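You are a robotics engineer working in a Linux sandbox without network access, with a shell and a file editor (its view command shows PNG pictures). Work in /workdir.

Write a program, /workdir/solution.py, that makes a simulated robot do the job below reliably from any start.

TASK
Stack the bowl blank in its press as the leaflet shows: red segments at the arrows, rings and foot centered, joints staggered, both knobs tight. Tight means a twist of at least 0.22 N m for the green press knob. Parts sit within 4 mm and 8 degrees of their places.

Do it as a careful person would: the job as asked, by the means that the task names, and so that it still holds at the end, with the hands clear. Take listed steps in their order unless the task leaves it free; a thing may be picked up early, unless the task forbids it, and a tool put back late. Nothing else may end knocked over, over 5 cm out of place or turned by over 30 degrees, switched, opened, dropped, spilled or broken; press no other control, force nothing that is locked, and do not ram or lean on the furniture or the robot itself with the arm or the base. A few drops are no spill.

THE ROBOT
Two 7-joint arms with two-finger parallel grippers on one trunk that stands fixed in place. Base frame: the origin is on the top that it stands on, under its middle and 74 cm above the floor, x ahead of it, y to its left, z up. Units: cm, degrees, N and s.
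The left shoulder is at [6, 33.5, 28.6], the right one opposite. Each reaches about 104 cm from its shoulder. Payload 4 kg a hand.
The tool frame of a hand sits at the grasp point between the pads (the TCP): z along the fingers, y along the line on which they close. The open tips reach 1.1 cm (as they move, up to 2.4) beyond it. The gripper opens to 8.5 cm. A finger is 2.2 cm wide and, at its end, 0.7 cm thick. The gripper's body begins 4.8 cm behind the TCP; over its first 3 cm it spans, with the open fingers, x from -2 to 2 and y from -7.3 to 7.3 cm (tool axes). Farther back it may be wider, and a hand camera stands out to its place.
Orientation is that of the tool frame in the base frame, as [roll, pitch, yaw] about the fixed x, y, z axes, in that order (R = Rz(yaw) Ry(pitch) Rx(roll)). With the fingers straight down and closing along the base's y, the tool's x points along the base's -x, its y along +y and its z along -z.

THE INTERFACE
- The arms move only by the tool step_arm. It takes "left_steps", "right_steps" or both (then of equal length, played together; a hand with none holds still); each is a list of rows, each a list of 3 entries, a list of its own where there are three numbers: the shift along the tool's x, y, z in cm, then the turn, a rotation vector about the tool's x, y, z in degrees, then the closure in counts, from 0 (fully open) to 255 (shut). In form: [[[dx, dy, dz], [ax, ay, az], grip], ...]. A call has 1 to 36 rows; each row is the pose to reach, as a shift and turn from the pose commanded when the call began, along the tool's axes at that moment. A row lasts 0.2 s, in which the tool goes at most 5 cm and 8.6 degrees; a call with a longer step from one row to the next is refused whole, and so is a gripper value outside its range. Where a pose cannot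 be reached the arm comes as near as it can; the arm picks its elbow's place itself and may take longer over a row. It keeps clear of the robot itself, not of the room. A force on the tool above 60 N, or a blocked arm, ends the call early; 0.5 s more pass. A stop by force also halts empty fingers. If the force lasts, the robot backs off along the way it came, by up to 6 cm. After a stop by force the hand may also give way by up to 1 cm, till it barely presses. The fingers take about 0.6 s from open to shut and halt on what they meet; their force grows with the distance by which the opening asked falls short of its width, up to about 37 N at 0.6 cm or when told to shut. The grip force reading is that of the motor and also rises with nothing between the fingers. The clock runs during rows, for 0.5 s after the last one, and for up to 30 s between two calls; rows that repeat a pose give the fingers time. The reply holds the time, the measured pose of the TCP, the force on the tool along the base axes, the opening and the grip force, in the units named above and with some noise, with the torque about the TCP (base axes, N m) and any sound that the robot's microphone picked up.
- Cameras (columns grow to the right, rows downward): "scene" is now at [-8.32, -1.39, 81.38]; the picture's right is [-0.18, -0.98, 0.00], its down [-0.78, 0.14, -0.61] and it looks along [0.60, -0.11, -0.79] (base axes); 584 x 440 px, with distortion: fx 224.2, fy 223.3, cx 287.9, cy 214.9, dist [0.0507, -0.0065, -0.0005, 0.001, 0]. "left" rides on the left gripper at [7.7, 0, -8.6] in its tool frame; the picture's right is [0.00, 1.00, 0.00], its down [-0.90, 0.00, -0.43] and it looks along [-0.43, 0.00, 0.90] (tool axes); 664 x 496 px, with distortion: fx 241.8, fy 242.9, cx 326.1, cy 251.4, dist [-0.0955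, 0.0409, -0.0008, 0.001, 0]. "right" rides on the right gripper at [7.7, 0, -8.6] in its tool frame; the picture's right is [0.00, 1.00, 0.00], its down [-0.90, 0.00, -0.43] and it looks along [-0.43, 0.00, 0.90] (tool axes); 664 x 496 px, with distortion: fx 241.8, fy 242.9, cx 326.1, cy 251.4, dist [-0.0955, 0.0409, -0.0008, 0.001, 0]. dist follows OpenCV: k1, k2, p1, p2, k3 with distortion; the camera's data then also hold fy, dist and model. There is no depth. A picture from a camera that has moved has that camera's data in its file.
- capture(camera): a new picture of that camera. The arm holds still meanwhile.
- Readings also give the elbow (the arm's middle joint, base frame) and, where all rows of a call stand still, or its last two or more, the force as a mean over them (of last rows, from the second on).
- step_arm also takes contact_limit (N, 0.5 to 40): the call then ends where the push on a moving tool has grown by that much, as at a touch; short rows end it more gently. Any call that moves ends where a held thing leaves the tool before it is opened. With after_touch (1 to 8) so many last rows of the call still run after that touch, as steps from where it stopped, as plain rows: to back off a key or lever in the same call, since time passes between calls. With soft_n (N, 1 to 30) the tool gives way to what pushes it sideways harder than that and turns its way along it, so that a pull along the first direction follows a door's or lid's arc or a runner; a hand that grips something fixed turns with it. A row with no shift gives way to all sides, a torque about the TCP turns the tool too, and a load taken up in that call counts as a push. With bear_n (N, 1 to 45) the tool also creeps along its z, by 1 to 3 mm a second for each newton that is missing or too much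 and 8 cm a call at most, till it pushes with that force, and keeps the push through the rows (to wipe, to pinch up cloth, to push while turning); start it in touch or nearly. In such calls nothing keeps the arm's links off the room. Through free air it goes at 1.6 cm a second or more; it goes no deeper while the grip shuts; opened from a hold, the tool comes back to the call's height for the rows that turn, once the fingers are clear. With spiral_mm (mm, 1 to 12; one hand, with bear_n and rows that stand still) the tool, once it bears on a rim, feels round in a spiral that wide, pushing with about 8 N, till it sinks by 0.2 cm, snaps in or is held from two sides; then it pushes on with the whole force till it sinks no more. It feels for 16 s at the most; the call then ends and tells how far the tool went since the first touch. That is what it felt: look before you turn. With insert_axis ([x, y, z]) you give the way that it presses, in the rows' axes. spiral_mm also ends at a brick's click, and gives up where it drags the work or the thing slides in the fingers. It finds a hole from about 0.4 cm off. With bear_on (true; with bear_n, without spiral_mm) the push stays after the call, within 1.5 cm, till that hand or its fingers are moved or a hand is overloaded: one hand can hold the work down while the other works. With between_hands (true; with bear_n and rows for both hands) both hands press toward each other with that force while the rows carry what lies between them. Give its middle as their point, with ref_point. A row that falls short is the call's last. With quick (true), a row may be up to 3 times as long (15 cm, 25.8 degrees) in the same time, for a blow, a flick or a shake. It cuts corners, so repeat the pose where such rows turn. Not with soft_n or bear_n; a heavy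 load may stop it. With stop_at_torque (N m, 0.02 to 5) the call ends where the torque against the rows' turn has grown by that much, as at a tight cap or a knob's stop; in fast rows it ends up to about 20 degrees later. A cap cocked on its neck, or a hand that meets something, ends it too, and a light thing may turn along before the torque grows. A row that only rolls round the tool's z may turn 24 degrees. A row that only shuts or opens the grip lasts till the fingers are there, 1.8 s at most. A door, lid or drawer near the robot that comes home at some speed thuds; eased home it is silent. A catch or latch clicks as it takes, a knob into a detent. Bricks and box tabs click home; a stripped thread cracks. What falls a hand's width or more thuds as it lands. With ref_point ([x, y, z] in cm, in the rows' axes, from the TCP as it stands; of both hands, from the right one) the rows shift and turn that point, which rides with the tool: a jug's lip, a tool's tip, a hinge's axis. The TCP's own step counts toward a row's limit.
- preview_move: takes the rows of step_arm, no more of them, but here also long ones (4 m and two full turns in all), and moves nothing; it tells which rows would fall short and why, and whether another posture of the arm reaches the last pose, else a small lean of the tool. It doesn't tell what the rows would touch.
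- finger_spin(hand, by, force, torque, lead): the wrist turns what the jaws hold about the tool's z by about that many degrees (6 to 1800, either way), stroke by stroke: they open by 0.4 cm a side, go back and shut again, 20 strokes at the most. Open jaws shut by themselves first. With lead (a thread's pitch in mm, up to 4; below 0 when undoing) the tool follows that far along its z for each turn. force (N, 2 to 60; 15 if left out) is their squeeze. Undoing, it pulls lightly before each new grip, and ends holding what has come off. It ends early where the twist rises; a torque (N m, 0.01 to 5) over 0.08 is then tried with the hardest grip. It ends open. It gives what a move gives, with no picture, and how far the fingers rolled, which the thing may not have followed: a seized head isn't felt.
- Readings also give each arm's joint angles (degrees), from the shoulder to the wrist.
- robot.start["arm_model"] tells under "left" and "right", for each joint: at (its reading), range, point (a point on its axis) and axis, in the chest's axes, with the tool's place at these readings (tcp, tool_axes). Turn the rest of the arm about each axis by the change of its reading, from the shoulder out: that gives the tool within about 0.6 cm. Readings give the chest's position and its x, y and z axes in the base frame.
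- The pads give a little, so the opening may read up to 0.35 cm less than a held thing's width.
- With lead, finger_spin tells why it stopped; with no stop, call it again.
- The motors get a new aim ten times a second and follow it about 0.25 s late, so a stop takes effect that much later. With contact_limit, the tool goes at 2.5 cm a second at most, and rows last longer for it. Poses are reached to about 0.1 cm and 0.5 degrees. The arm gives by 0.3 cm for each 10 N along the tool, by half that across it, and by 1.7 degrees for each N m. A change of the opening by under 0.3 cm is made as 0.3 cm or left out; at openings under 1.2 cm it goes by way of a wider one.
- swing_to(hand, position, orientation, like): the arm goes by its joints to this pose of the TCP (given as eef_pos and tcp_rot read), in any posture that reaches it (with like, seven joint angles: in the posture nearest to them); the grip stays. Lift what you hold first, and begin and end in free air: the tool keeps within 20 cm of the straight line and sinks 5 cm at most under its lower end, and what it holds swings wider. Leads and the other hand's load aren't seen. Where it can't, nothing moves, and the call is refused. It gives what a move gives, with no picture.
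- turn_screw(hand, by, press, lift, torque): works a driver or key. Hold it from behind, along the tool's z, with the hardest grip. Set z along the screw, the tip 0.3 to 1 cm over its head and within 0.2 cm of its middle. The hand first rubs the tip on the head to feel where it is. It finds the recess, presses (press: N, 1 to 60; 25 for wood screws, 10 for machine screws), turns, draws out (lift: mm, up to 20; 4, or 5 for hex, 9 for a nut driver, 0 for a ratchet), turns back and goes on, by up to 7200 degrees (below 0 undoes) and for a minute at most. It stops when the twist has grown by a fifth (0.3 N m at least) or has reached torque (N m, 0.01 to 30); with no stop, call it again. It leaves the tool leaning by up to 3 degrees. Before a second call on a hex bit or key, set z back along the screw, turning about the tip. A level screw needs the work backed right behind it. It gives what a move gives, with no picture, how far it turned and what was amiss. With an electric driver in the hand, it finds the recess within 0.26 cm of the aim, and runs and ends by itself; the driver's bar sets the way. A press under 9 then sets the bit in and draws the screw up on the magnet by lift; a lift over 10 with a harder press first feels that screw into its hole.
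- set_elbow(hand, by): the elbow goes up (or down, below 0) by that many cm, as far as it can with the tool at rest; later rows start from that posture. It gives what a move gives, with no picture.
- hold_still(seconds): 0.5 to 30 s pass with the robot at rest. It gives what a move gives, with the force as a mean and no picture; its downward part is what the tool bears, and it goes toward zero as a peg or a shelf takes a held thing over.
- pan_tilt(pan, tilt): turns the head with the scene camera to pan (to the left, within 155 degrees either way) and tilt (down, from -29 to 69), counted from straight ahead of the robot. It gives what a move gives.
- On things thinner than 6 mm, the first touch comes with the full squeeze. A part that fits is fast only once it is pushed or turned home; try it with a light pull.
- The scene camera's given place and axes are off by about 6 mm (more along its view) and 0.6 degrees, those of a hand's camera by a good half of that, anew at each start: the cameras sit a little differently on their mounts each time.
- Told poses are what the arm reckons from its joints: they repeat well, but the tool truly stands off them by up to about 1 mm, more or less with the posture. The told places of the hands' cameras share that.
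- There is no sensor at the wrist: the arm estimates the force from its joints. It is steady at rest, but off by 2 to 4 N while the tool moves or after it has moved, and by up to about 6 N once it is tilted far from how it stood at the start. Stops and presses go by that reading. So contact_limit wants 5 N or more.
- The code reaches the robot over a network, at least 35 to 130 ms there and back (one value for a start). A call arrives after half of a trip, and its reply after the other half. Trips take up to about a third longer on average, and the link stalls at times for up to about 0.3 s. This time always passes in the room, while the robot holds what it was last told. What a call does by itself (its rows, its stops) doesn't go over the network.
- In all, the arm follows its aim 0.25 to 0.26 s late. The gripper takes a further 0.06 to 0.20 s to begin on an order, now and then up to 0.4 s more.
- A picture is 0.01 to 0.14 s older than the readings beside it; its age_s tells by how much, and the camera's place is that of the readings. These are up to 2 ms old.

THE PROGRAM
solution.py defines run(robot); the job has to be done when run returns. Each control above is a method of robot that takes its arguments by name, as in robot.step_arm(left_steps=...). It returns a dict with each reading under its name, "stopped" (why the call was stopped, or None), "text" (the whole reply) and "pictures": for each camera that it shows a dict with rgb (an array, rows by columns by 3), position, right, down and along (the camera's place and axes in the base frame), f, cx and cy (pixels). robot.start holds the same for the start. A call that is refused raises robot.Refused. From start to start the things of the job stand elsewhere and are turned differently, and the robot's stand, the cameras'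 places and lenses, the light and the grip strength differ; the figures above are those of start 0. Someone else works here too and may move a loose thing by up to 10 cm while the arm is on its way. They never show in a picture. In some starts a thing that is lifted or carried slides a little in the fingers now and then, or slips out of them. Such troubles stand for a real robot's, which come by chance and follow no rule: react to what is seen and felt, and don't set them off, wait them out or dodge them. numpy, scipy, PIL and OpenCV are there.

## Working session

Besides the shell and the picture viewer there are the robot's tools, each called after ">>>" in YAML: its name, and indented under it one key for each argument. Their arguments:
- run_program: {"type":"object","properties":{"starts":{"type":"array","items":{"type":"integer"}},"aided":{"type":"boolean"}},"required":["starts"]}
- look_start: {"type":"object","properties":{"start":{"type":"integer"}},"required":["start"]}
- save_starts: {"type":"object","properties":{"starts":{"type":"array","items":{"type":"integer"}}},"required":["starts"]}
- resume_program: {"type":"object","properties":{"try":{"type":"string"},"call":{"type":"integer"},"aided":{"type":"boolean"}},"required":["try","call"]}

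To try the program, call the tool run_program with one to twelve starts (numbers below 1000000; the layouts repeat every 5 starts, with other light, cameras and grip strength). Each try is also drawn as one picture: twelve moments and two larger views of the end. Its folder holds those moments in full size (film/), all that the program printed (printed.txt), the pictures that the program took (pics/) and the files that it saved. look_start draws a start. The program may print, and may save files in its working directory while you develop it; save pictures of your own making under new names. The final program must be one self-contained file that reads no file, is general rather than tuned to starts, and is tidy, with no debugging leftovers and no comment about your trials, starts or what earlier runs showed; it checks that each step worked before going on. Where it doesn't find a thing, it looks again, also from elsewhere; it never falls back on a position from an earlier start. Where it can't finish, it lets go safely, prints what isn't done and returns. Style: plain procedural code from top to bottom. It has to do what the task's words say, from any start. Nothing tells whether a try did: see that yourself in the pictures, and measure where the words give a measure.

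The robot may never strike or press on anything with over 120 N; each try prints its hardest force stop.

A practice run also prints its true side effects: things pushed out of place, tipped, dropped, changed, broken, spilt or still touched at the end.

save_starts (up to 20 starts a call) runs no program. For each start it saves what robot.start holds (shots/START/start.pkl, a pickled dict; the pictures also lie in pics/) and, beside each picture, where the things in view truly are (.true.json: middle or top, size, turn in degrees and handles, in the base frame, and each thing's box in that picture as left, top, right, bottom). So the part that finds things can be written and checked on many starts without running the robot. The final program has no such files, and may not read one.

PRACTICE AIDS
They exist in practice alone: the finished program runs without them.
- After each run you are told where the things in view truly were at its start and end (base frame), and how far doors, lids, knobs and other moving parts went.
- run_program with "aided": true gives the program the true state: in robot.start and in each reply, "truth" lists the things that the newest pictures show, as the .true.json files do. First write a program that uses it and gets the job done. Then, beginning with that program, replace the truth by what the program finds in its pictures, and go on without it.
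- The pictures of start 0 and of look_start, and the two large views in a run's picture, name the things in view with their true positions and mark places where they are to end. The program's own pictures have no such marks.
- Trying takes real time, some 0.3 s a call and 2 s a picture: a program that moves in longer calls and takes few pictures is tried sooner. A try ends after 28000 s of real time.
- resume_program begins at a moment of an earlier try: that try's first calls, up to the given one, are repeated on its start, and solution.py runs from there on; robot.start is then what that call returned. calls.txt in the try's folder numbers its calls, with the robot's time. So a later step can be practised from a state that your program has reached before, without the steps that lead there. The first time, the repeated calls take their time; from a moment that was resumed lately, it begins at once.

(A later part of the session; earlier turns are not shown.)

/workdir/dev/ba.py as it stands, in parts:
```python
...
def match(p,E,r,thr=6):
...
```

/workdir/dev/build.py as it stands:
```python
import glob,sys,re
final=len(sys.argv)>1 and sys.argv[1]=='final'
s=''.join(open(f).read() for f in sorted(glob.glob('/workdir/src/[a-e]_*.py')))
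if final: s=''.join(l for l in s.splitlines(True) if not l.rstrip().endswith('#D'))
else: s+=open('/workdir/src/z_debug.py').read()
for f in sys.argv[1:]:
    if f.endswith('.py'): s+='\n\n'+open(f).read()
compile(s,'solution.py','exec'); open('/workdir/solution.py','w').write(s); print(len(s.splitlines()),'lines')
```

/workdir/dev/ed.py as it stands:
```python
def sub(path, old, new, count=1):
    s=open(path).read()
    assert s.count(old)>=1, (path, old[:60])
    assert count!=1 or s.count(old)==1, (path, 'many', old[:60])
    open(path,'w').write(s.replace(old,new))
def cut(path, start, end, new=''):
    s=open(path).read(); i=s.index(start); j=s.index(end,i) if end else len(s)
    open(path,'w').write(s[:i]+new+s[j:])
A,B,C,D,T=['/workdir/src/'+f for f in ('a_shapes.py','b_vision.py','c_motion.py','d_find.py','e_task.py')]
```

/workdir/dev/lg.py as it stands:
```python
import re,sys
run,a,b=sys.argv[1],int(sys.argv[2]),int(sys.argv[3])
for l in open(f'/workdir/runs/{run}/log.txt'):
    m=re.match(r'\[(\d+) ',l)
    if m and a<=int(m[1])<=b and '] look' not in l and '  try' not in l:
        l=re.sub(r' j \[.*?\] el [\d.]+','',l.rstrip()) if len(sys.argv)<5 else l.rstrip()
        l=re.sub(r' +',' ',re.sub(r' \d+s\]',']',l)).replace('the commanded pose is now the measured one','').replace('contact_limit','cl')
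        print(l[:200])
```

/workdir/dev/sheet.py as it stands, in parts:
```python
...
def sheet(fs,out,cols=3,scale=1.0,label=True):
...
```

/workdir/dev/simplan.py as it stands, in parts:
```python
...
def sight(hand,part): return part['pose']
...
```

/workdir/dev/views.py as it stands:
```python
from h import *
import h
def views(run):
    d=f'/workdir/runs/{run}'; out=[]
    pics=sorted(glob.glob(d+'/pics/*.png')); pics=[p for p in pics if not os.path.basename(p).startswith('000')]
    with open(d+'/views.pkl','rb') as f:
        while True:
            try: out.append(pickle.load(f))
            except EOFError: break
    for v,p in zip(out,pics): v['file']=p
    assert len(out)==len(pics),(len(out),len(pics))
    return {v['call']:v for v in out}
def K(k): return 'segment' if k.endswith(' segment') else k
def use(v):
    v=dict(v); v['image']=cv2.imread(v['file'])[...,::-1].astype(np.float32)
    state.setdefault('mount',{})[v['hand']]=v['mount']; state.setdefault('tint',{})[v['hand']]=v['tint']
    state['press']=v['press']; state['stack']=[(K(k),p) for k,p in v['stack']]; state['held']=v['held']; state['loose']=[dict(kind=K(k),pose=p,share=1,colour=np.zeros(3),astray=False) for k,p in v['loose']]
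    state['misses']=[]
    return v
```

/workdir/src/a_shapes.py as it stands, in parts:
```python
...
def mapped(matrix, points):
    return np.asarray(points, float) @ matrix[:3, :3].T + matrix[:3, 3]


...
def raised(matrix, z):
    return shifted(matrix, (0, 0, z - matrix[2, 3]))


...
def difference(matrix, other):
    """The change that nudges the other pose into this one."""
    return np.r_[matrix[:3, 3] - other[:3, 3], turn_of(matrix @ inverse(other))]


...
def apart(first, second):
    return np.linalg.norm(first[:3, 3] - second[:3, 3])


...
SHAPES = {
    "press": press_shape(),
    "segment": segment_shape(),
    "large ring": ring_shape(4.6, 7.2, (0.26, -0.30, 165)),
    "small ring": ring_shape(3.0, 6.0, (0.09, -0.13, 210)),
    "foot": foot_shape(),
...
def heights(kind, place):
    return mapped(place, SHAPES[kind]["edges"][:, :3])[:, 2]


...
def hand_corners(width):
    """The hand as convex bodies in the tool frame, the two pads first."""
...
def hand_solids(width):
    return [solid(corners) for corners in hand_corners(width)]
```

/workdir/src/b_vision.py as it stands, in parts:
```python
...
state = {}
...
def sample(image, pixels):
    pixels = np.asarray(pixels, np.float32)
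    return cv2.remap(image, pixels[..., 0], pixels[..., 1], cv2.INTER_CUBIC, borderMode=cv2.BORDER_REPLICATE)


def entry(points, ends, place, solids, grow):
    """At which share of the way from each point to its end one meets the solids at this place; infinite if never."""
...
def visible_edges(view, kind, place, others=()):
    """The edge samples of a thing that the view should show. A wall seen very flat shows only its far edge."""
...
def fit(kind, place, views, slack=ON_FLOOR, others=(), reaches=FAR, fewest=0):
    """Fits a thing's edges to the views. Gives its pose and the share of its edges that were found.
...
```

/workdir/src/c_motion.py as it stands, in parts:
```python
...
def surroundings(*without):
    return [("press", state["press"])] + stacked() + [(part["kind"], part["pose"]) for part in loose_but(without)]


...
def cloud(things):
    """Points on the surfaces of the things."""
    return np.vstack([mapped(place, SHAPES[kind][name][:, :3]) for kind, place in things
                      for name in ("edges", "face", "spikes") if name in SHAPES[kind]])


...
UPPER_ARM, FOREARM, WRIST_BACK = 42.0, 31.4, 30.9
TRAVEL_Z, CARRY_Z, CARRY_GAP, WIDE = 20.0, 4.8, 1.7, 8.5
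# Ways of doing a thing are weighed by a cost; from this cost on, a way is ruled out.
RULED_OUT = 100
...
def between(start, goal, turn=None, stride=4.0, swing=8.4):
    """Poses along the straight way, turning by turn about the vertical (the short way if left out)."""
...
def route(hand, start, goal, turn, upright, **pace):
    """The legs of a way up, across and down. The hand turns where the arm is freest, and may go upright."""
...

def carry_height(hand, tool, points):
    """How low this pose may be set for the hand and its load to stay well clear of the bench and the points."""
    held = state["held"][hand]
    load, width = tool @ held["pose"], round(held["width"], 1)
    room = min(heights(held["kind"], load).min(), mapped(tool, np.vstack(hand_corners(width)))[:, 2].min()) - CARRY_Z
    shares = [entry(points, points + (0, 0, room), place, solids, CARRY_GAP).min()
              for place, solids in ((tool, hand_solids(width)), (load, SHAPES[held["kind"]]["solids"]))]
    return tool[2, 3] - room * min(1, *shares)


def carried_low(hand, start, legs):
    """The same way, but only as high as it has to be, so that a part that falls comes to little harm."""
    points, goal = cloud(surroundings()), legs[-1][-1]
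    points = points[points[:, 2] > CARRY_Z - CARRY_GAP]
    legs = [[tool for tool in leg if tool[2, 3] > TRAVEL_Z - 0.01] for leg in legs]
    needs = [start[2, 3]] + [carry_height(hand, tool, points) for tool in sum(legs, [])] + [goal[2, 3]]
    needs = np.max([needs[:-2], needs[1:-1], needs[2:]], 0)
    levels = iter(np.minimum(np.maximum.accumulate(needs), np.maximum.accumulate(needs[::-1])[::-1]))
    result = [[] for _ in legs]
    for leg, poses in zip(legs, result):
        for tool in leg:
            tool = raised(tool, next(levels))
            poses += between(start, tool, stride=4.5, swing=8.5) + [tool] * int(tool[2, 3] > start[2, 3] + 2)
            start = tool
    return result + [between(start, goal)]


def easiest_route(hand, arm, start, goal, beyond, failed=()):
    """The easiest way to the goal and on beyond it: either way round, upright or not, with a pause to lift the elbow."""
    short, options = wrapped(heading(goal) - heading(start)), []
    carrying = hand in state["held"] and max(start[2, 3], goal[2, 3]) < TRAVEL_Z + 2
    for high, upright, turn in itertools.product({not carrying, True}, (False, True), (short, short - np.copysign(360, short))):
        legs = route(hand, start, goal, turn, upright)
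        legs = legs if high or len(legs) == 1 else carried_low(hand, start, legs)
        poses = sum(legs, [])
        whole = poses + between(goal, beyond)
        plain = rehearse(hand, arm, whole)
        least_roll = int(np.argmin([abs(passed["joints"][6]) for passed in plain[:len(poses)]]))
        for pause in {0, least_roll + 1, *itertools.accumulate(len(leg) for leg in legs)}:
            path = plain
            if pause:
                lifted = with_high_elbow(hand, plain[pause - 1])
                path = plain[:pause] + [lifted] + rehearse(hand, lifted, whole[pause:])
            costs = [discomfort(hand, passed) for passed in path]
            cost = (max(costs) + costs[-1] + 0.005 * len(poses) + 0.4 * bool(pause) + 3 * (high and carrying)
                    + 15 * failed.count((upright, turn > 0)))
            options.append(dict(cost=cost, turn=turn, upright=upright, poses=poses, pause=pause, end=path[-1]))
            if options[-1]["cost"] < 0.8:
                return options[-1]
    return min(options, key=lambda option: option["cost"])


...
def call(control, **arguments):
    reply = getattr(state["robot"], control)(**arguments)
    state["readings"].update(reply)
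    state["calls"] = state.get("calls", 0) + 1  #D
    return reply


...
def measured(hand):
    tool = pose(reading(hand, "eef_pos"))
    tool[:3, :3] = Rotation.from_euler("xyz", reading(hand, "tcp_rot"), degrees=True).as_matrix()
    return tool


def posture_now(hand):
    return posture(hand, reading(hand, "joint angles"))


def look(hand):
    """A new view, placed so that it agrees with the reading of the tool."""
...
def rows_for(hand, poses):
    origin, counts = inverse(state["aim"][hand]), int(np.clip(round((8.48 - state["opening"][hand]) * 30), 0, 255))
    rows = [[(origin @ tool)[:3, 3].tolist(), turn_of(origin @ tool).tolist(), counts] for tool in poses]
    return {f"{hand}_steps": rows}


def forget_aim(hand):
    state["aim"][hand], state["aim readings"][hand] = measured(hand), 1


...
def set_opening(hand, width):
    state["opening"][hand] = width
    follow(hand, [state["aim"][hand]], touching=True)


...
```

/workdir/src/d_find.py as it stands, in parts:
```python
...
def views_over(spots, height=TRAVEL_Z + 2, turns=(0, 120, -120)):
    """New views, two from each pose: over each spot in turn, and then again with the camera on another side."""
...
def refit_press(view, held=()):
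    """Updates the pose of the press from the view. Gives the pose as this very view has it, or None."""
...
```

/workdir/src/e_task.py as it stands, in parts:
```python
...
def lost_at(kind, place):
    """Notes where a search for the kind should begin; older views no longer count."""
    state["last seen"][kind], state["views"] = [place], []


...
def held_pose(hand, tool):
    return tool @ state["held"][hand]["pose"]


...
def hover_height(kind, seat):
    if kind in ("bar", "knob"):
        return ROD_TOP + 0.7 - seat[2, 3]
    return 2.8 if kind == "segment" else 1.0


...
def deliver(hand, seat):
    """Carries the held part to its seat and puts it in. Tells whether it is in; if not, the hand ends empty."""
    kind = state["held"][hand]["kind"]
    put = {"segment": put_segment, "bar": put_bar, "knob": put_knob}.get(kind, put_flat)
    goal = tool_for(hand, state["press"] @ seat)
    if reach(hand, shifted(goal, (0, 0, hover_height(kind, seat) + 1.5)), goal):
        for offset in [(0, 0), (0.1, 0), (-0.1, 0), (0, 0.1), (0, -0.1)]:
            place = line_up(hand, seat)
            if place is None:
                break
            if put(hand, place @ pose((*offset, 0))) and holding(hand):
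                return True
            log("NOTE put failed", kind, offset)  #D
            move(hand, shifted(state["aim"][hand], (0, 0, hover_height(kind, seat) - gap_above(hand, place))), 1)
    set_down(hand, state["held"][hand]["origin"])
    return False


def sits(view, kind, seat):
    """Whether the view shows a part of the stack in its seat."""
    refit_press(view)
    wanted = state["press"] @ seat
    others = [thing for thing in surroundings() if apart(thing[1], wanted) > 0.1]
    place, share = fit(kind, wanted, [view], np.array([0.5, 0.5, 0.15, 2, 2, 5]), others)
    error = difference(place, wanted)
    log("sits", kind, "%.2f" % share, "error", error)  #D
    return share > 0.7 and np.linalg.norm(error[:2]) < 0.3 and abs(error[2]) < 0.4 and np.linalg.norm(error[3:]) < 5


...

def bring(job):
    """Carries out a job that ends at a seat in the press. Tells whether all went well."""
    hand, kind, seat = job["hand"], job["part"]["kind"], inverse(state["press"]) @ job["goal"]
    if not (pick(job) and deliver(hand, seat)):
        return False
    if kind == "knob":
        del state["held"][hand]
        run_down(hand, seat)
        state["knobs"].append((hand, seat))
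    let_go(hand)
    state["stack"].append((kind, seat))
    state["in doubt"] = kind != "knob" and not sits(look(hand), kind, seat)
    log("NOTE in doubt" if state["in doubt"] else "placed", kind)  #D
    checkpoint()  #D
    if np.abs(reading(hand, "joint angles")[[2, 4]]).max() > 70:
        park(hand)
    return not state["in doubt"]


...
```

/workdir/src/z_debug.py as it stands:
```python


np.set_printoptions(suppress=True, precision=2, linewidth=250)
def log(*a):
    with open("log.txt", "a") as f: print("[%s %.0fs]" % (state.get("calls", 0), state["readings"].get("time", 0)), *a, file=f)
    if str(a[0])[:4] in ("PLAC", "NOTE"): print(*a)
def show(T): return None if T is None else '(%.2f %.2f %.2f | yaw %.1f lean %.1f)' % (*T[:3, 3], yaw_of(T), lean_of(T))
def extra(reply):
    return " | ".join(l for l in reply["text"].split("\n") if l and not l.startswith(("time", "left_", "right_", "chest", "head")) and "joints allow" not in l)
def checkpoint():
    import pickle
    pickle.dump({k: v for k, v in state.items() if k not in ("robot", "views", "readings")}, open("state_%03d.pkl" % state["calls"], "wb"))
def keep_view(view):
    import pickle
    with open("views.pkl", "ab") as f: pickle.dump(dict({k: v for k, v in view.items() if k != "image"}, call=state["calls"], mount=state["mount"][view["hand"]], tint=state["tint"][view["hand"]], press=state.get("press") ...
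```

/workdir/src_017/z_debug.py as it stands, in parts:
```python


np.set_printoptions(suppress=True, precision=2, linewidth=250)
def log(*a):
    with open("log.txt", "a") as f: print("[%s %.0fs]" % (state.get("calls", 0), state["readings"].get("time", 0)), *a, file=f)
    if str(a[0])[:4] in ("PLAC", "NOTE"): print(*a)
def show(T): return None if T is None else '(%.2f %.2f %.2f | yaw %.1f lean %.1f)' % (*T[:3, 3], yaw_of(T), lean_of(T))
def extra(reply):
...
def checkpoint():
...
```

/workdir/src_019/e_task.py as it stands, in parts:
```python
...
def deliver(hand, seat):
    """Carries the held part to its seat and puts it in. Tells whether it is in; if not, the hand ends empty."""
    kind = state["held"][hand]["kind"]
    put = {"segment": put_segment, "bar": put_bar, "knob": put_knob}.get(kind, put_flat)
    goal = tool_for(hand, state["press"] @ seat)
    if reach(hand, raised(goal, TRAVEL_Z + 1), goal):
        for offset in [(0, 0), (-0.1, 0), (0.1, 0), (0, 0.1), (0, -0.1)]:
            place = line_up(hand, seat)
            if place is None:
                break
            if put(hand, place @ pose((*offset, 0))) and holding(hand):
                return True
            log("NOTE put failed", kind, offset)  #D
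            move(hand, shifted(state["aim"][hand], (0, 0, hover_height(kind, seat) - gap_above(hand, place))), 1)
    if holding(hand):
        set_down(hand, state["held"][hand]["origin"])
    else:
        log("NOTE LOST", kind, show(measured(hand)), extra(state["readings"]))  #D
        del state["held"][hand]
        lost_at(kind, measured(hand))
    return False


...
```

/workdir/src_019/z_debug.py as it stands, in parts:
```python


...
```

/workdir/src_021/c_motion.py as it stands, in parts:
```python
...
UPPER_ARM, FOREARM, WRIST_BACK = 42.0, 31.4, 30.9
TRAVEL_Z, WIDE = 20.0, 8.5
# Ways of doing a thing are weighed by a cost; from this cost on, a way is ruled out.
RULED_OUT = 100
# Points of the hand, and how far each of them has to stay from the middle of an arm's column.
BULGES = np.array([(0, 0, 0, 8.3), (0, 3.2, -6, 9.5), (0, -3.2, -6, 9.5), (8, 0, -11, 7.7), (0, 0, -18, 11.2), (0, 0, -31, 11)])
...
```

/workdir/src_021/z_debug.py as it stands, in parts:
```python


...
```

```bash
cd /workdir; python3 dev/lg.py 023_start1 76 110 | cut -c1-170 | grep -v "travel" | head -50; python3 dev/lg.py 023_start1 258 284 | cut -c1-170| grep -v "travel"; cd dev; python3 - <<'E'
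from views import *
vs=views('023_start1'); print([k for k in vs if 30<k<110],[k for k in vs if 255<k<290])
ks=[k for k in vs if 76<k<110][:3]+[k for k in vs if 263<k<284][:3]
sheet([vs[k]['file'] for k in ks],'/workdir/v/a.png',3,0.9)
E
```

```text
[76] preview left hand would fall short: row 6, 7, 8 (row 6: joint 6, 7 at its end (1 is at the shoulder); short by 0.1 cm and 41.0 degrees; another posture of the arm re
[76] PLAN segment (21.72 -22.75 0.90 | yaw 137.7 lean 0.0) (42.92 9.81 2.10 | yaw 71.6 lean 0.0) left 8 0.7 cost 0.3 2.8 further 1.5 1
[77] move l [ 32.05 -13.38 20. ] h48 err [-0.05 0.02 0. 0. 0. -0.09] F [ 0.6 0.6 -0.5] w 3.28
[78] move l [ 21.72 -22.75 8.09] h48 err [-0.01 0.03 0.04 0.07 0.07 -0.09] F [ 0.5 -0.1 2.1] w 3.28
[79] elbow left 2.1 [ 85. 50. 20. 75. -18. 58. -109.] meant [ 79. 49. 10. 75. -9. 57. -115.]
[80] pick segment (21.72 -22.82 0.88 | yaw 137.9 lean 0.1) 1.00 moved [ 0. -0.07 -0.02]
[81] move l [ 21.72 -22.82 6.79] h48 err [ 0.01 0.06 -0.02 -0. -0. 0.15] F [ 0.3 -0.5 1.2] w 3.28
[82] move l [ 21.72 -22.82 4.09] h48 err [ 0.18 -0.14 0.66 -0.15 0.13 0.15] F [0.8 0.6 9.6] w 3.32 {'cl': 10}
[82] NOTE grasp failed segment 3.32
[83] move l [ 21.9 -22.96 4.75] h48 err [-0.02 0.01 0. -0.07 0.07 0. ] F [0.7 0.5 9.5] w 3.32
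[84] move l [ 21.9 -22.96 9.75] h48 err [-0.22 0.12 -0.62 0.01 -0.14 -0.1 ] F [ 0. 0. -0.1] w 3.28
[86] move l [ 21.72 -22.75 22. ] h-75 err [ 0.02 -0.02 -0.06 0. -0. -0.02] F [ 1.4 -0.4 2.5] w 3.28
[88] move l [ 15.94 -24.35 22. ] h-75 err [ 0.07 -0.01 0.11 0. 0. -0.02] F [ 0.4 -1. 2.5] w 3.28
[89] checks segment (21.75 -22.71 0.90 | yaw 137.7 lean 0.0) [0.98 0.89] [ 0.6 -0.28 4.79]
[89] found segment (21.75 -22.71 0.90 | yaw 137.7 lean 0.0) 0.93 [ 0.6 -0.28 4.79]
[90] PLAN segment (21.75 -22.71 0.90 | yaw 137.7 lean 0.0) (42.92 9.81 2.10 | yaw 71.6 lean 0.0) left 7 0.7 cost 3.0 1.7 further 1.0 1
[91] move l [ 21.61 -22.86 8.25] h48 err [ 0.02 0.02 0.03 0.27 0.15 -0.07] F [-0.8 1.5 0.4] w 3.28
[92] pick segment (21.72 -22.83 0.90 | yaw 137.9 lean 0.0) 1.00 moved [-0.03 -0.12 -0. ]
[93] move l [ 21.58 -22.98 6.95] h48 err [ 0.04 0.01 0.03 0.2 0.22 -0.2 ] F [-1.4 0.1 0.4] w 3.28
[94] move l [ 21.58 -22.98 4.25] h48 err [ 0.21 -0.09 0.55 0.12 0.29 -0.2 ] F [1. 1.2 9.3] w 3.32 {'cl': 10}
[94] NOTE grasp failed segment 3.32
[95] move l [ 21.79 -23.07 4.8 ] h48 err [ 0. -0.01 0.01 -0.07 -0.07 0.08] F [1.4 0.4 8.5] w 3.32
[96] move l [ 21.79 -23.07 9.8 ] h48 err [-0.2 0.18 -0.57 -0.12 -0.43 0.03] F [0.1 0.6 1.8] w 3.28
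[98] move l [ 21.75 -22.71 22. ] h-75 err [-0.09 -0.09 -0.07 0.05 0.21 0.07] F [ 1.3 -0.4 1.6] w 3.28
[100] move l [ 15.96 -24.31 22. ] h-75 err [ 0.01 0.07 -0.06 0.1 0.03 0.04] F [ 0.7 -0.1 0.8] w 3.28
[101] checks segment (21.74 -22.74 0.90 | yaw 137.6 lean 0.0) [1. 0.87] [ 0.6 -0.28 4.79]
[101] found segment (21.74 -22.74 0.90 | yaw 137.6 lean 0.0) 0.93 [ 0.6 -0.28 4.79]
[102] move l [51.2 45.5 34. ] h15 err [-0.05 -0.01 0. -0.29 -0.08 0. ] F [-0.1 0.5 0.9] w 3.28
[103] elbow left 0.3 [ 7. 23. 36. 74. -14. 86. 13.] meant [ 2. 23. 28. 74. -11. 86. 10.]
[104] PLAN segment (21.74 -22.74 0.90 | yaw 137.6 lean 0.0) (27.66 -11.50 0.90 | yaw -164.3 lean 0.0) left 144 1.3 cost 0.7 0.0 further 2.0 1
[104] NOTE move aside segment (21.74 -22.74 0.90 | yaw 137.6 lean 0.0) 4 [(0, 0, -1)] True
[105] move l [ 21.74 -22.74 7.67] h-42 err [ 0.01 -0.01 -0.08 -0.07 0.07 0.06] F [-0.7 -0.5 1.1] w 5.39
[106] pick segment (21.68 -22.78 0.87 | yaw 138.0 lean 0.1) 0.99 moved [-0.06 -0.03 -0.03]
[107] move l [ 21.68 -22.78 6.37] h-42 err [-0.02 -0.03 -0.04 0.07 0.07 -0.31] F [0.6 0.1 1.6] w 5.39
[108] move l [ 21.68 -22.78 3.67] h-42 err [ 0. 0.02 -0.01 0. -0. -0.31] F [0.6 0. 1.2] w 5.39 {'cl': 10}
[109] move l [ 21.68 -22.77 3.67] h-42 err [-0.01 0. -0.02 0. -0. 0.29] F [1.2 0. 0.1] w 4.07
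[109] NOTE set down segment (27.66 -11.50 0.90 | yaw -164.3 lean 0.0)
[110] move l [ 27.66 -11.5 8.17] h16 err [-0.01 -0.03 -0.05 -0.03 0.1 0.08] F [-0.2 0.5 1.4] w 4.07
[258] move l [ 18.48 -29.89 7.03] h-131 err [-0.02 -0.07 0.01 0.05 0.21 0.36] F [1.3 0.2 0.8] w 3.67
[259] move l [ 18.48 -29.89 4.33] h-131 err [-0.02 -0.07 -0.02 0.05 0.21 0.36] F [0.6 0. 0.9] w 3.67 {'cl': 10}
[260] move l [ 18.47 -29.91 4.32] h-131 err [ 0.01 -0.05 -0. 0.04 0.16 -0.23] F [0.4 0.1 1.1] w 2.4
[261] move l [42.57 -2.94 9.83] h-168 err [ 0.05 -0.06 -0.1 -0.11 0.08 0.04] F [-0.1 -0.9 -0.1] w 2.4
[262] held segment (42.23 -3.04 6.31 | yaw -78.1 lean 0.1) 1.00 change [-0.04 0.06 0. ] [-0.01 -0.01 0.15]
[262] press (40.83 3.55 -0.01 | yaw 41.6 lean 0.0) 0.99
[263] move l [42.54 -2.88 8.32] h-169 err [-0.05 -0.05 0.04 -0.1 0.01 0.3 ] F [ 0.4 -0.8 2.1] w 2.4
[264] held segment (42.10 -2.95 4.94 | yaw -78.0 lean 0.1) 1.00 change [-0.02 0. 0. ] [-0. -0. 0.09]
[264] press (40.82 3.54 0.01 | yaw 41.5 lean 0.1) 0.99
[265] move l [42.6 -3.27 8.12] h-169 err [ 0.04 -0.07 0. -0.17 0.01 -0.07] F [ 1.2 0. -0.6] w 2.4
[266] move l [42.6 -3.27 6.42] h-169 err [-0.03 -0.05 -0.01 -0.19 0.1 -0.07] F [-0.5 0. 0.2] w 2.4 {'cl': 7}
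[267] move l [42.53 -2.93 6.42] h-169 err [ 0.01 -0.02 -0.01 -0.17 0.01 -0.07] F [ 0.1 -1.3 0.1] w 2.4
[268] move l [42.53 -2.93 5.4 ] h-169 err [ 0.02 -0.02 0.62 -0.17 0.01 -0.07] F [-0.7 -1.6 0.4] w 2.4 {'cl': 7} stopped in row 6 (left hand): the force on the tool change
[268] lowered: gap 0.50
[268] NOTE put failed segment (0, 0)
[269] move l [42.55 -2.95 8.32] h-169 err [-0.05 0. 0.04 -0. -0. 0. ] F [1.4 0.6 0.4] w 2.4
[270] held segment (42.11 -2.96 4.94 | yaw -78.5 lean 0.1) 0.93 change [-0.01 -0. 0. ] [-0.01 0.01 -0.01]
[270] press (40.82 3.55 0.02 | yaw 41.6 lean 0.1) 0.93
[271] move l [42.62 -3.36 8.13] h-169 err [-0.03 -0.02 -0.05 0.34 -0.1 -0.16] F [-0.1 -0.1 1.8] w 2.4
[272] move l [42.62 -3.36 6.43] h-169 err [ 0.05 -0.05 -0.06 0.34 -0.1 -0.16] F [ 0.6 -0.8 1.1] w 2.4 {'cl': 7}
[273] move l [42.55 -3.02 6.43] h-169 err [-0. -0.01 -0.02 0.25 -0.11 -0.03] F [ 0.8 -2. 0.7] w 2.4
[274] move l [42.55 -3.02 5.41] h-169 err [-0.01 -0.01 0.67 0.34 -0.1 -0.16] F [ 0.5 -0.9 1.5] w 2.4 {'cl': 7} stopped in row 6 (left hand): the force on the tool changed
[274] lowered: gap 0.55
[274] NOTE put failed segment (0.1, 0)
[275] move l [42.54 -3.03 8.33] h-169 err [ 0. -0.05 0.04 -0.07 -0.12 0.03] F [-0.1 0. -2.2] w 2.4
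[276] held segment (42.16 -3.07 4.95 | yaw -78.5 lean 0.4) 1.00 change [ 0. -0. 0.] [ 0. 0.01 -0.02]
[276] press (40.82 3.55 0.01 | yaw 41.6 lean 0.1) 0.99
[277] move l [42.59 -3.15 8.12] h-169 err [ 0.02 0.05 -0.01 -0.15 0.12 -0.12] F [ 0.4 0.6 -1.2] w 2.4
[278] move l [42.59 -3.15 6.42] h-169 err [ 0.02 0.02 -0.02 -0.13 0.02 -0.12] F [-0.9 -1.2 0.1] w 2.4 {'cl': 7}
[279] move l [42.52 -2.81 6.42] h-169 err [ 0.04 0.07 -0.02 -0.22 0.01 -0.08] F [ 0.7 -2.4 -0.6] w 2.4
[280] move l [42.52 -2.81 5.4 ] h-169 err [ 0.03 0.01 0.14 -0.13 0.02 -0.12] F [ 0.7 -1.4 3.4] w 2.4 {'cl': 7}
[280] lowered: gap 0.02
[281] move l [42.52 -2.81 5.4 ] h-169 err [ 0.02 0.06 -0.02 -0.15 0.12 0.18] F [ 0.9 -0.8 1.1] w 3.28
[282] move l [42.52 -2.81 10.4 ] h-169 err [ 0.07 0.07 0.03 -0.13 0.02 0.18] F [ 1.3 -0.8 -1.2] w 3.28
[283] press (40.86 3.56 0.01 | yaw 41.6 lean 0.0) 0.99
[283] sits segment 1.00 error [-0.01 0.03 -0.01 -0.01 -0.02 -0.15]
[283] placed segment
[284] PLAN segment (27.62 -20.90 0.90 | yaw -46.6 lean 0.0) (34.60 5.65 2.10 | yaw 161.6 lean 0.0) left 6 1.3 cost 0.1 0.2 further 0.5 1
[34, 37, 39, 42, 47, 49, 56, 61, 66, 68, 75, 80, 87, 89, 92, 99, 101, 106] [257, 262, 264, 270, 276, 283, 286]
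```

View /workdir/v/a.png

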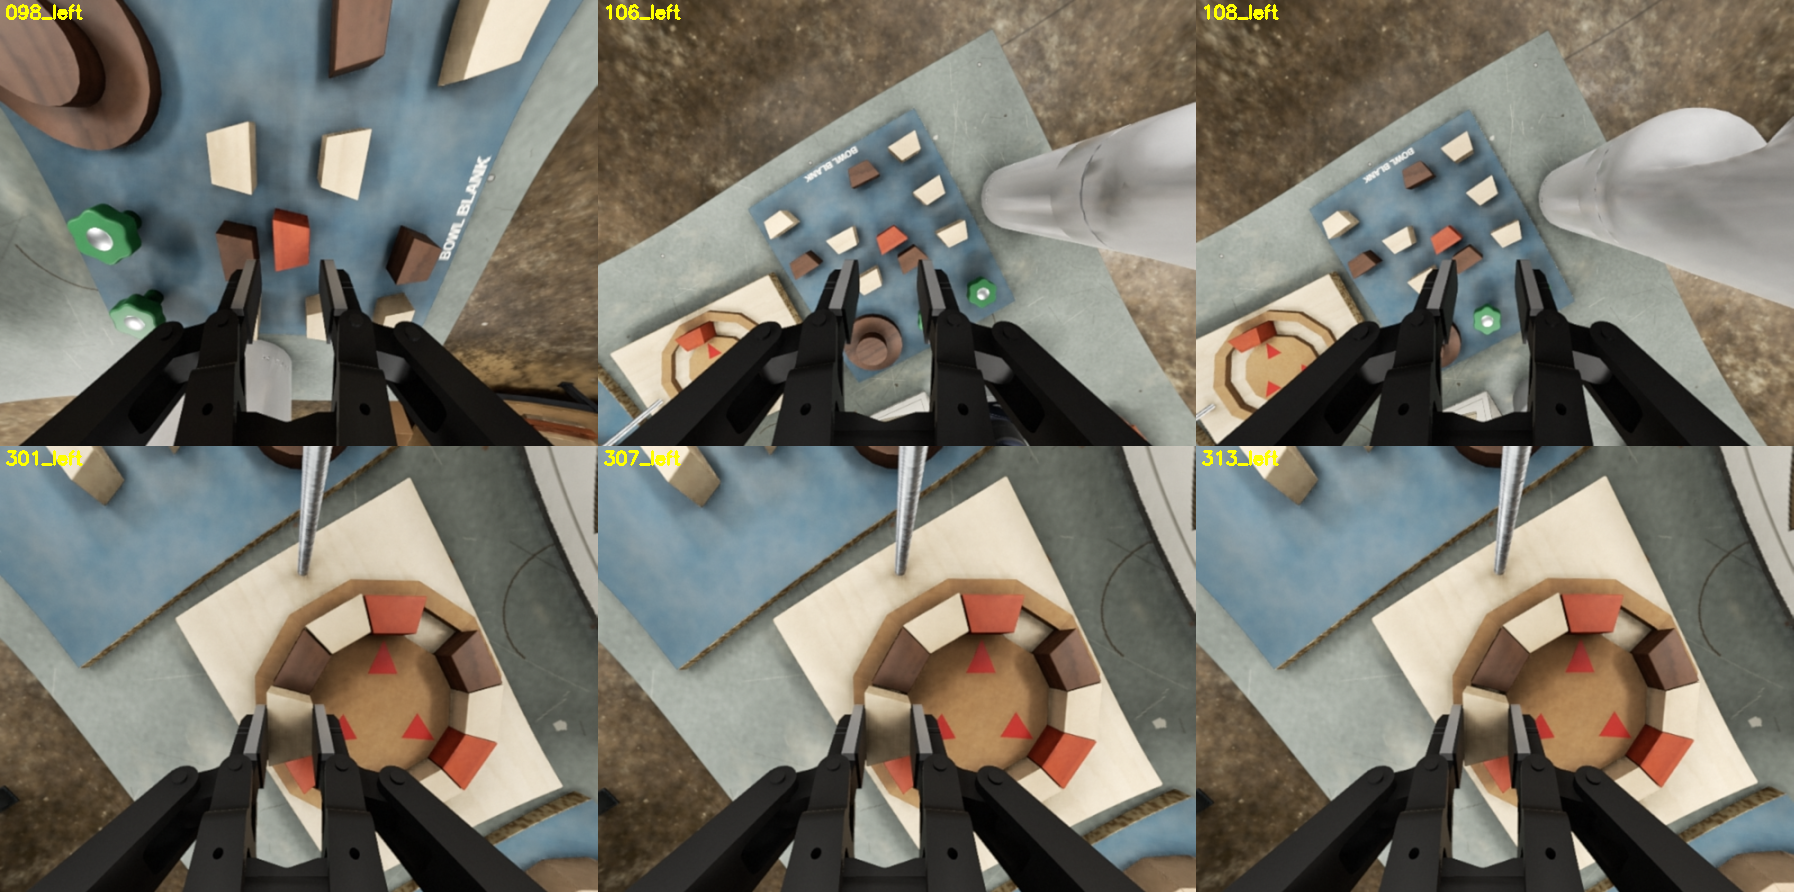

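```bash
cd /workdir; for d in runs/01[6-9]_* runs/02[013]_*; do echo -n "$(basename $d):$(grep -c 'put failed seg' $d/log.txt) "; done; echo; grep -h "put failed seg" -B1 runs/01[6-9]_*/log.txt runs/02[013]_*/log.txt | grep -v "^--" | paste - - | sed 's/\[[^]]*\]//g' | cut -c1-100
cd dev; python3 - <<'E'
from views import *
import re
for run in ['023_start4','023_start14','023_start24','023_start1']:
    vs=views(run)
    for l in open(f'../runs/{run}/log.txt'):
        m=re.match(r'\[(\d+) \d+s\] sits (large ring|small ring|foot|bar)',l)
        if not m: continue
        v=use(vs[int(m[1])]); out=[]
        import h; h.log=lambda *a:None; h.show=show
        refit_press(v)
        for kind,seat in state['stack']:
            if kind=='segment': continue
            wanted=state['press']@seat
            others=[t for t in surroundings() if apart(t[1],wanted)>0.1]
            p,s=fit(kind,wanted,[v],np.array([0.5,0.5,0.15,2,2,5]),others); e=difference(p,wanted)
            out.append('%s n%d %.2f xy%.2f z%.2f r%.1f'%(kind[:5],len(visible_edges(v,kind,wanted,others)),s,np.linalg.norm(e[:2]),e[2],np.linalg.norm(e[3:])))
        print(run[4:],' | '.join(out))
E
```

```text
016_start1:0 016_start2:0 016_start3:0 016_start4:0 016_start6:0 016_start7:0 017_start10:0 017_start11:0 017_start12:0 017_start13:0 017_start14:0 017_start17:0 017_start8:0 017_start9:0 018_start0:0 019_start18:0 019_start19:0 019_start20:2 019_start21:5 019_start22:1 019_start23:6 020_start14:0 021_start24:0 021_start26:2 021_start27:0 021_start28:0 021_start29:0 023_start1:2 023_start14:2 023_start24:0 023_start4:3 
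 lowered: gap 0.73	 NOTE put failed segment (0, 0)
 lowered: gap 0.87	 NOTE put failed segment (-0.1, 0)
   move l  h72 err  F  w 2.4 j  el 58.39 {'contact_limit': 7} stopped in row 6 (left hand): the forc
   move l  h72 err  F  w 2.4 j  el 58.41 {'contact_limit': 7} stopped in row 6 (left hand): the forc
   move l  h72 err  F  w 2.4 j  el 58.4 {'contact_limit': 7} stopped in row 6 (left hand): the force
   move l  h72 err  F  w 2.4 j  el 58.4 {'contact_limit': 7} stopped in row 5 (left hand): the force
   move l  h72 err  F  w 2.4 j  el 58.21 {'contact_limit': 7} stopped in row 6 (left hand): the forc
 lowered: gap 0.54	 NOTE put failed segment (0, 0)
 lowered: gap 0.45	 NOTE put failed segment (0, 0)
 lowered: gap 0.48	 NOTE put failed segment (-0.1, 0)
 lowered: gap 0.49	 NOTE put failed segment (0.1, 0)
 lowered: gap 0.48	 NOTE put failed segment (0, 0.1)
 lowered: gap 0.48	 NOTE put failed segment (0, -0.1)
 lowered: gap 0.53	 NOTE put failed segment (0, 0)
 lowered: gap 0.45	 NOTE put failed segment (0, 0)
 lowered: gap 0.48	 NOTE put failed segment (0.1, 0)
 lowered: gap 0.50	 NOTE put failed segment (0, 0)
 lowered: gap 0.55	 NOTE put failed segment (0.1, 0)
 lowered: gap 0.52	 NOTE put failed segment (0, 0)
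 lowered: gap 0.62	 NOTE put failed segment (0.1, 0)
 lowered: gap 0.44	 NOTE put failed segment (0, 0)
 lowered: gap 0.60	 NOTE put failed segment (0.1, 0)
 lowered: gap 0.55	 NOTE put failed segment (0, 0)
start4 large n108 0.97 xy0.05 z0.08 r0.4
start4 large n28 0.94 xy0.03 z0.07 r0.8 | small n77 1.00 xy0.01 z0.10 r0.6
start4 large n42 0.95 xy0.05 z0.07 r0.2 | small n34 0.94 xy0.03 z0.08 r0.5 | foot n77 0.96 xy0.04 z0.05 r0.2
start4 large n30 0.86 xy0.04 z0.05 r0.4 | small n25 0.95 xy0.08 z0.06 r0.2 | foot n28 0.86 xy0.12 z-0.00 r0.6 | bar n66 1.00 xy0.05 z-0.03 r0.1
start14 large n96 0.99 xy0.02 z0.07 r0.3
start14 large n35 0.43 xy0.12 z0.04 r0.7 | small n78 1.00 xy0.17 z0.06 r0.2
start14 large n42 0.58 xy0.16 z0.03 r0.8 | small n35 0.97 xy0.18 z0.08 r0.5 | foot n78 0.92 xy0.07 z0.02 r0.0
start14 large n30 0.40 xy0.16 z-0.03 r0.1 | small n24 0.99 xy0.15 z0.06 r0.4 | foot n26 0.86 xy0.07 z-0.01 r0.2 | bar n66 1.00 xy0.10 z0.03 r0.3
start24 large n94 0.95 xy0.10 z0.11 r0.3
start24 large n37 0.93 xy0.10 z0.01 r0.5 | small n74 1.00 xy0.04 z0.09 r0.1
start24 large n44 0.98 xy0.10 z0.08 r0.3 | small n38 1.00 xy0.05 z0.10 r0.2 | foot n80 0.91 xy0.07 z0.06 r0.1
start24 large n30 0.83 xy0.10 z0.03 r0.3 | small n23 0.87 xy0.04 z0.05 r0.1 | foot n26 0.91 xy0.08 z-0.01 r0.3 | bar n63 0.94 xy0.02 z-0.02 r0.3
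start1 large n99 0.96 xy0.01 z0.05 r0.4
start1 large n31 0.90 xy0.01 z0.02 r0.6 | small n81 0.96 xy0.08 z0.07 r0.5
start1 large n39 0.95 xy0.02 z0.00 r0.4 | small n35 0.94 xy0.07 z0.06 r0.3 | foot n79 0.93 xy0.03 z0.01 r0.2
start1 large n32 0.70 xy0.12 z0.06 r0.4 | small n26 0.99 xy0.18 z0.03 r0.2 | foot n32 1.00 xy0.06 z-0.04 r0.3 | bar n84 0.94 xy0.05 z0.03 r0.2
```

```bash
cd /workdir; PYTHONPATH=dev python3 - <<'E'
from ed import *
sub(C,'TRAVEL_Z, CARRY_Z, CARRY_GAP, WIDE = 20.0, 4.8, 1.7, 8.5\n','''TRAVEL_Z, WIDE = 20.0, 8.5
# On the way, a load stays so high over the bench, and so far from known things, even if it sags. The hand stays nearer.
CARRY_Z, LOAD_GAP, HAND_GAP = 6.0, 3.5, 2.0
''')
cut(C,'def carry_height','def easiest_route','''def carry_height(hand, tool, points):
    """How low this pose may be set for the hand and its load to stay well clear of the bench and the points."""
    held, tool = state["held"][hand], raised(tool, 2 * TRAVEL_Z)
    load, width = tool @ held["pose"], round(held["width"], 1)
    room = min(heights(held["kind"], load).min(), mapped(tool, np.vstack(hand_corners(width)))[:, 2].min()) - CARRY_Z
    shares = [entry(points, points + (0, 0, room), *body).min()
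              for body in ((tool, hand_solids(width), HAND_GAP), (load, SHAPES[held["kind"]]["solids"], LOAD_GAP))]
    return tool[2, 3] - room * min(1, *shares)


def carried(hand, start, legs, least):
    """The same way, but as high as the load needs and no higher, so that a part that falls comes to little harm."""
    points, goal = cloud(surroundings()), legs[-1][-1]
    points = points[points[:, 2] > CARRY_Z - LOAD_GAP]
    legs = [[tool for tool in leg if tool[2, 3] > TRAVEL_Z - 0.01] for leg in legs]
    needs = [start[2, 3]] + [max(least, carry_height(hand, tool, points)) for tool in sum(legs, [])] + [goal[2, 3]]
    needs = np.max([needs[:-2], needs[1:-1], needs[2:]], 0)
    levels = iter(np.minimum(np.maximum.accumulate(needs), np.maximum.accumulate(needs[::-1])[::-1]))
    result = [[] for _ in legs]
    for leg, poses in zip(legs, result):
        for tool in leg:
            tool = raised(tool, next(levels))
            poses += between(start, tool, stride=4.5, swing=8.5) + [tool] * int(tool[2, 3] > start[2, 3] + 2)
            start = tool
    return result + [between(start, goal)]


''')
sub(C,'''    carrying = hand in state["held"] and max(start[2, 3], goal[2, 3]) < TRAVEL_Z + 2
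    for high, upright, turn in itertools.product({not carrying, True}, (False, True), (short, short - np.copysign(360, short))):
        legs = route(hand, start, goal, turn, upright)
        legs = legs if high or len(legs) == 1 else carried_low(hand, start, legs)
''','''    lowest = (0, TRAVEL_Z) if hand in state["held"] else (0,)
    for least, upright, turn in itertools.product(lowest, (False, True), (short, short - np.copysign(360, short))):
        legs = route(hand, start, goal, turn, upright)
        legs = carried(hand, start, legs, least) if hand in state["held"] and len(legs) > 1 else legs
''')
sub(C,'3 * (high and carrying)','3 * bool(least)')
sub(T,'hover_height(kind, seat) + 1.5)), goal):','hover_height(kind, seat) + 3)), goal):')
sub(T,'[(0, 0), (0.1, 0), (-0.1, 0), (0, 0.1), (0, -0.1)]','[(0, 0), (-0.1, 0), (0.1, 0), (0, 0.1), (0, -0.1)]')
cut(T,'def sits(view','def bring(job)','''def exposed():
    """What can still be put right in the stack: the segments until a ring covers them, the rest until a knob is on."""
    if any(kind == "knob" for kind, _ in state["stack"]):
        return []
    return [(kind, seat) for kind, seat in state["stack"] if kind != "segment"] or state["stack"]


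def verdicts(view):
    """For each exposed part: 1 if the view shows it in its seat, -1 if not, 0 if too little of it is in sight."""
    refit_press(view)
    result = []
    for kind, seat in exposed():
        wanted = state["press"] @ seat
        others = [thing for thing in surroundings() if apart(thing[1], wanted) > 0.1]
        telling = len(visible_edges(view, kind, wanted, others)) > 0.15 * len(SHAPES[kind]["edges"])
        place, share = fit(kind, wanted, [view], np.array([0.5, 0.5, 0.15, 2, 2, 5]), others)
        error = np.abs(difference(place, wanted))
        sits = share > 0.65 and np.hypot(*error[:2]) < 0.3 and error[2] < 0.4 and np.linalg.norm(error[3:]) < 5
        log("   sits", kind, show(seat), telling, sits, "%.2f" % share, error)  #D
        result.append(telling * (1 if sits else -1))
    return np.array(result, int)


def review():
    """Looks at the stack from all round, and strikes off what isn't in its seat, with all that rests on it."""
    things = exposed()
    votes = sum(verdicts(view) for views in views_over([state["press"][:3, 3]] if things else []) for view in views)
    upset = [seat for (_, seat), vote in zip(things, votes + np.zeros(len(things))) if vote < 0]
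    log("NOTE review", votes)  #D
    for kind, seat in things:
        if any(other is seat or other[2, 3] < seat[2, 3] - 1 for other in upset):
            state["stack"] = [thing for thing in state["stack"] if thing[1] is not seat]
            lost_at(kind, state["press"] @ seat)
    state["in doubt"] = bool(upset)


''')
sub(T,'''    state["in doubt"] = kind != "knob" and not sits(look(hand), kind, seat)
''','''    if kind != "knob":
        seen = verdicts(look(hand))
        state["in doubt"] = seen[-1] < 1 or seen.min() < 0
''')
E
cd dev; cat > vd.py <<'E'
from views import *
import re,h
h.show=show
for run in sys.argv[1:]:
    vs=views(run); n=0; tot=0
    for l in open(f'../runs/{run}/log.txt'):
        m=re.match(r'\[(\d+) \d+s\] (placed|NOTE in doubt) (segment|large ring|small ring|foot|bar)',l)
        if not m: continue
        v=use(vs[int(m[1])]); out=[]
        h.log=lambda *a:out.append(a)
        r=verdicts(v); tot+=len(r)
        if r[-1]<1 or r.min()<0:
            print(run,m[1],r)
            for a in out:
                if a[0]=='   sits' and a[3] and not a[4]: print('    ',*a[1:])
    print(run,tot)
E
python3 vd.py 023_start4 023_start14 023_start24 023_start1
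```

```text
023_start4 234 [ 0  1  1 -1  1  1  0  0  1  1]
     segment (5.72 -3.30 2.10 | yaw -30.0 lean 0.0) True False 0.62 [0.04 0.11 0.06 0.14 0.97 0.21]
023_start4 88
023_start14 411 [-1  1]
     large ring (0.00 0.00 4.30 | yaw 105.0 lean 0.0) True False 0.43 [0.08 0.09 0.04 0.21 0.42 0.54]
023_start14 426 [-1  1  1]
     large ring (0.00 0.00 4.30 | yaw 105.0 lean 0.0) True False 0.58 [0.03 0.15 0.03 0.56 0.5  0.33]
023_start14 88
023_start24 88
023_start1 320 [ 1  1  0 -1  1  1  1  0  0  1  1  1]
     segment (-5.72 -3.30 2.10 | yaw -150.0 lean 0.0) True False 0.64 [0.23 0.13 0.01 0.37 0.03 0.53]
023_start1 88
```

```bash
cd /workdir; cat > dev/inject.py <<'E'
# practice only: lets go of some parts on the way, to exercise the recovery
import random
_follow, _travel = follow, travel
def travel(hand, goal, beyond=None):
    if "plan" not in state:
        rng = state["rng"] = random.Random(int(state["press"][0, 3] * 100000) + SEED)
        state["plan"] = sorted(rng.sample(range(12), NSEG) + rng.sample(range(12, 18), NOTHER))
        print("NOTE plan", state["plan"])
    if hand in state["held"] and len(state["stack"]) in state["plan"] and np.linalg.norm(goal[:2, 3] - state["press"][:2, 3]) < 14:
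        state["plan"].remove(len(state["stack"]))
        way = easiest_route(hand, posture_now(hand), state["aim"][hand], goal, goal if beyond is None else beyond)
        poses = way["poses"]
        n = state["rng"].randint(2, min(len(poses), 32))
        rows = rows_for(hand, (poses + [poses[-1]] * 2)[:n + 2])
        for r in rows[hand + "_steps"][n:]: r[2] = max(0, r[2] - 40)
        call("step_arm", **rows)
        forget_aim(hand)
        set_opening(hand, state["opening"][hand])
        kind = state["held"][hand]["kind"]
        truth = call("capture", camera="scene").get("truth") or []
        truth = truth.get("things", truth) if isinstance(truth, dict) else truth
        key = {"large ring": "large", "small ring": "small"}.get(kind, kind)
        log("NOTE INJECT", kind, n, len(poses), show(held_pose(hand, measured(hand))), [np.round(t["centre"], 1).tolist() for t in truth if key in t["name"] and t["centre"][2] not in ((2.0, 3.2) if kind == "segment" else ())])
        state["readings"]["stopped"] = "slip"
        return False
    return _travel(hand, goal, beyond)
E
echo "SEED, NSEG, NOTHER = 0, 2, 2" > /tmp/cfg.py; python3 dev/build.py dev/inject.py /tmp/cfg.py
```

```text
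1876 lines
```

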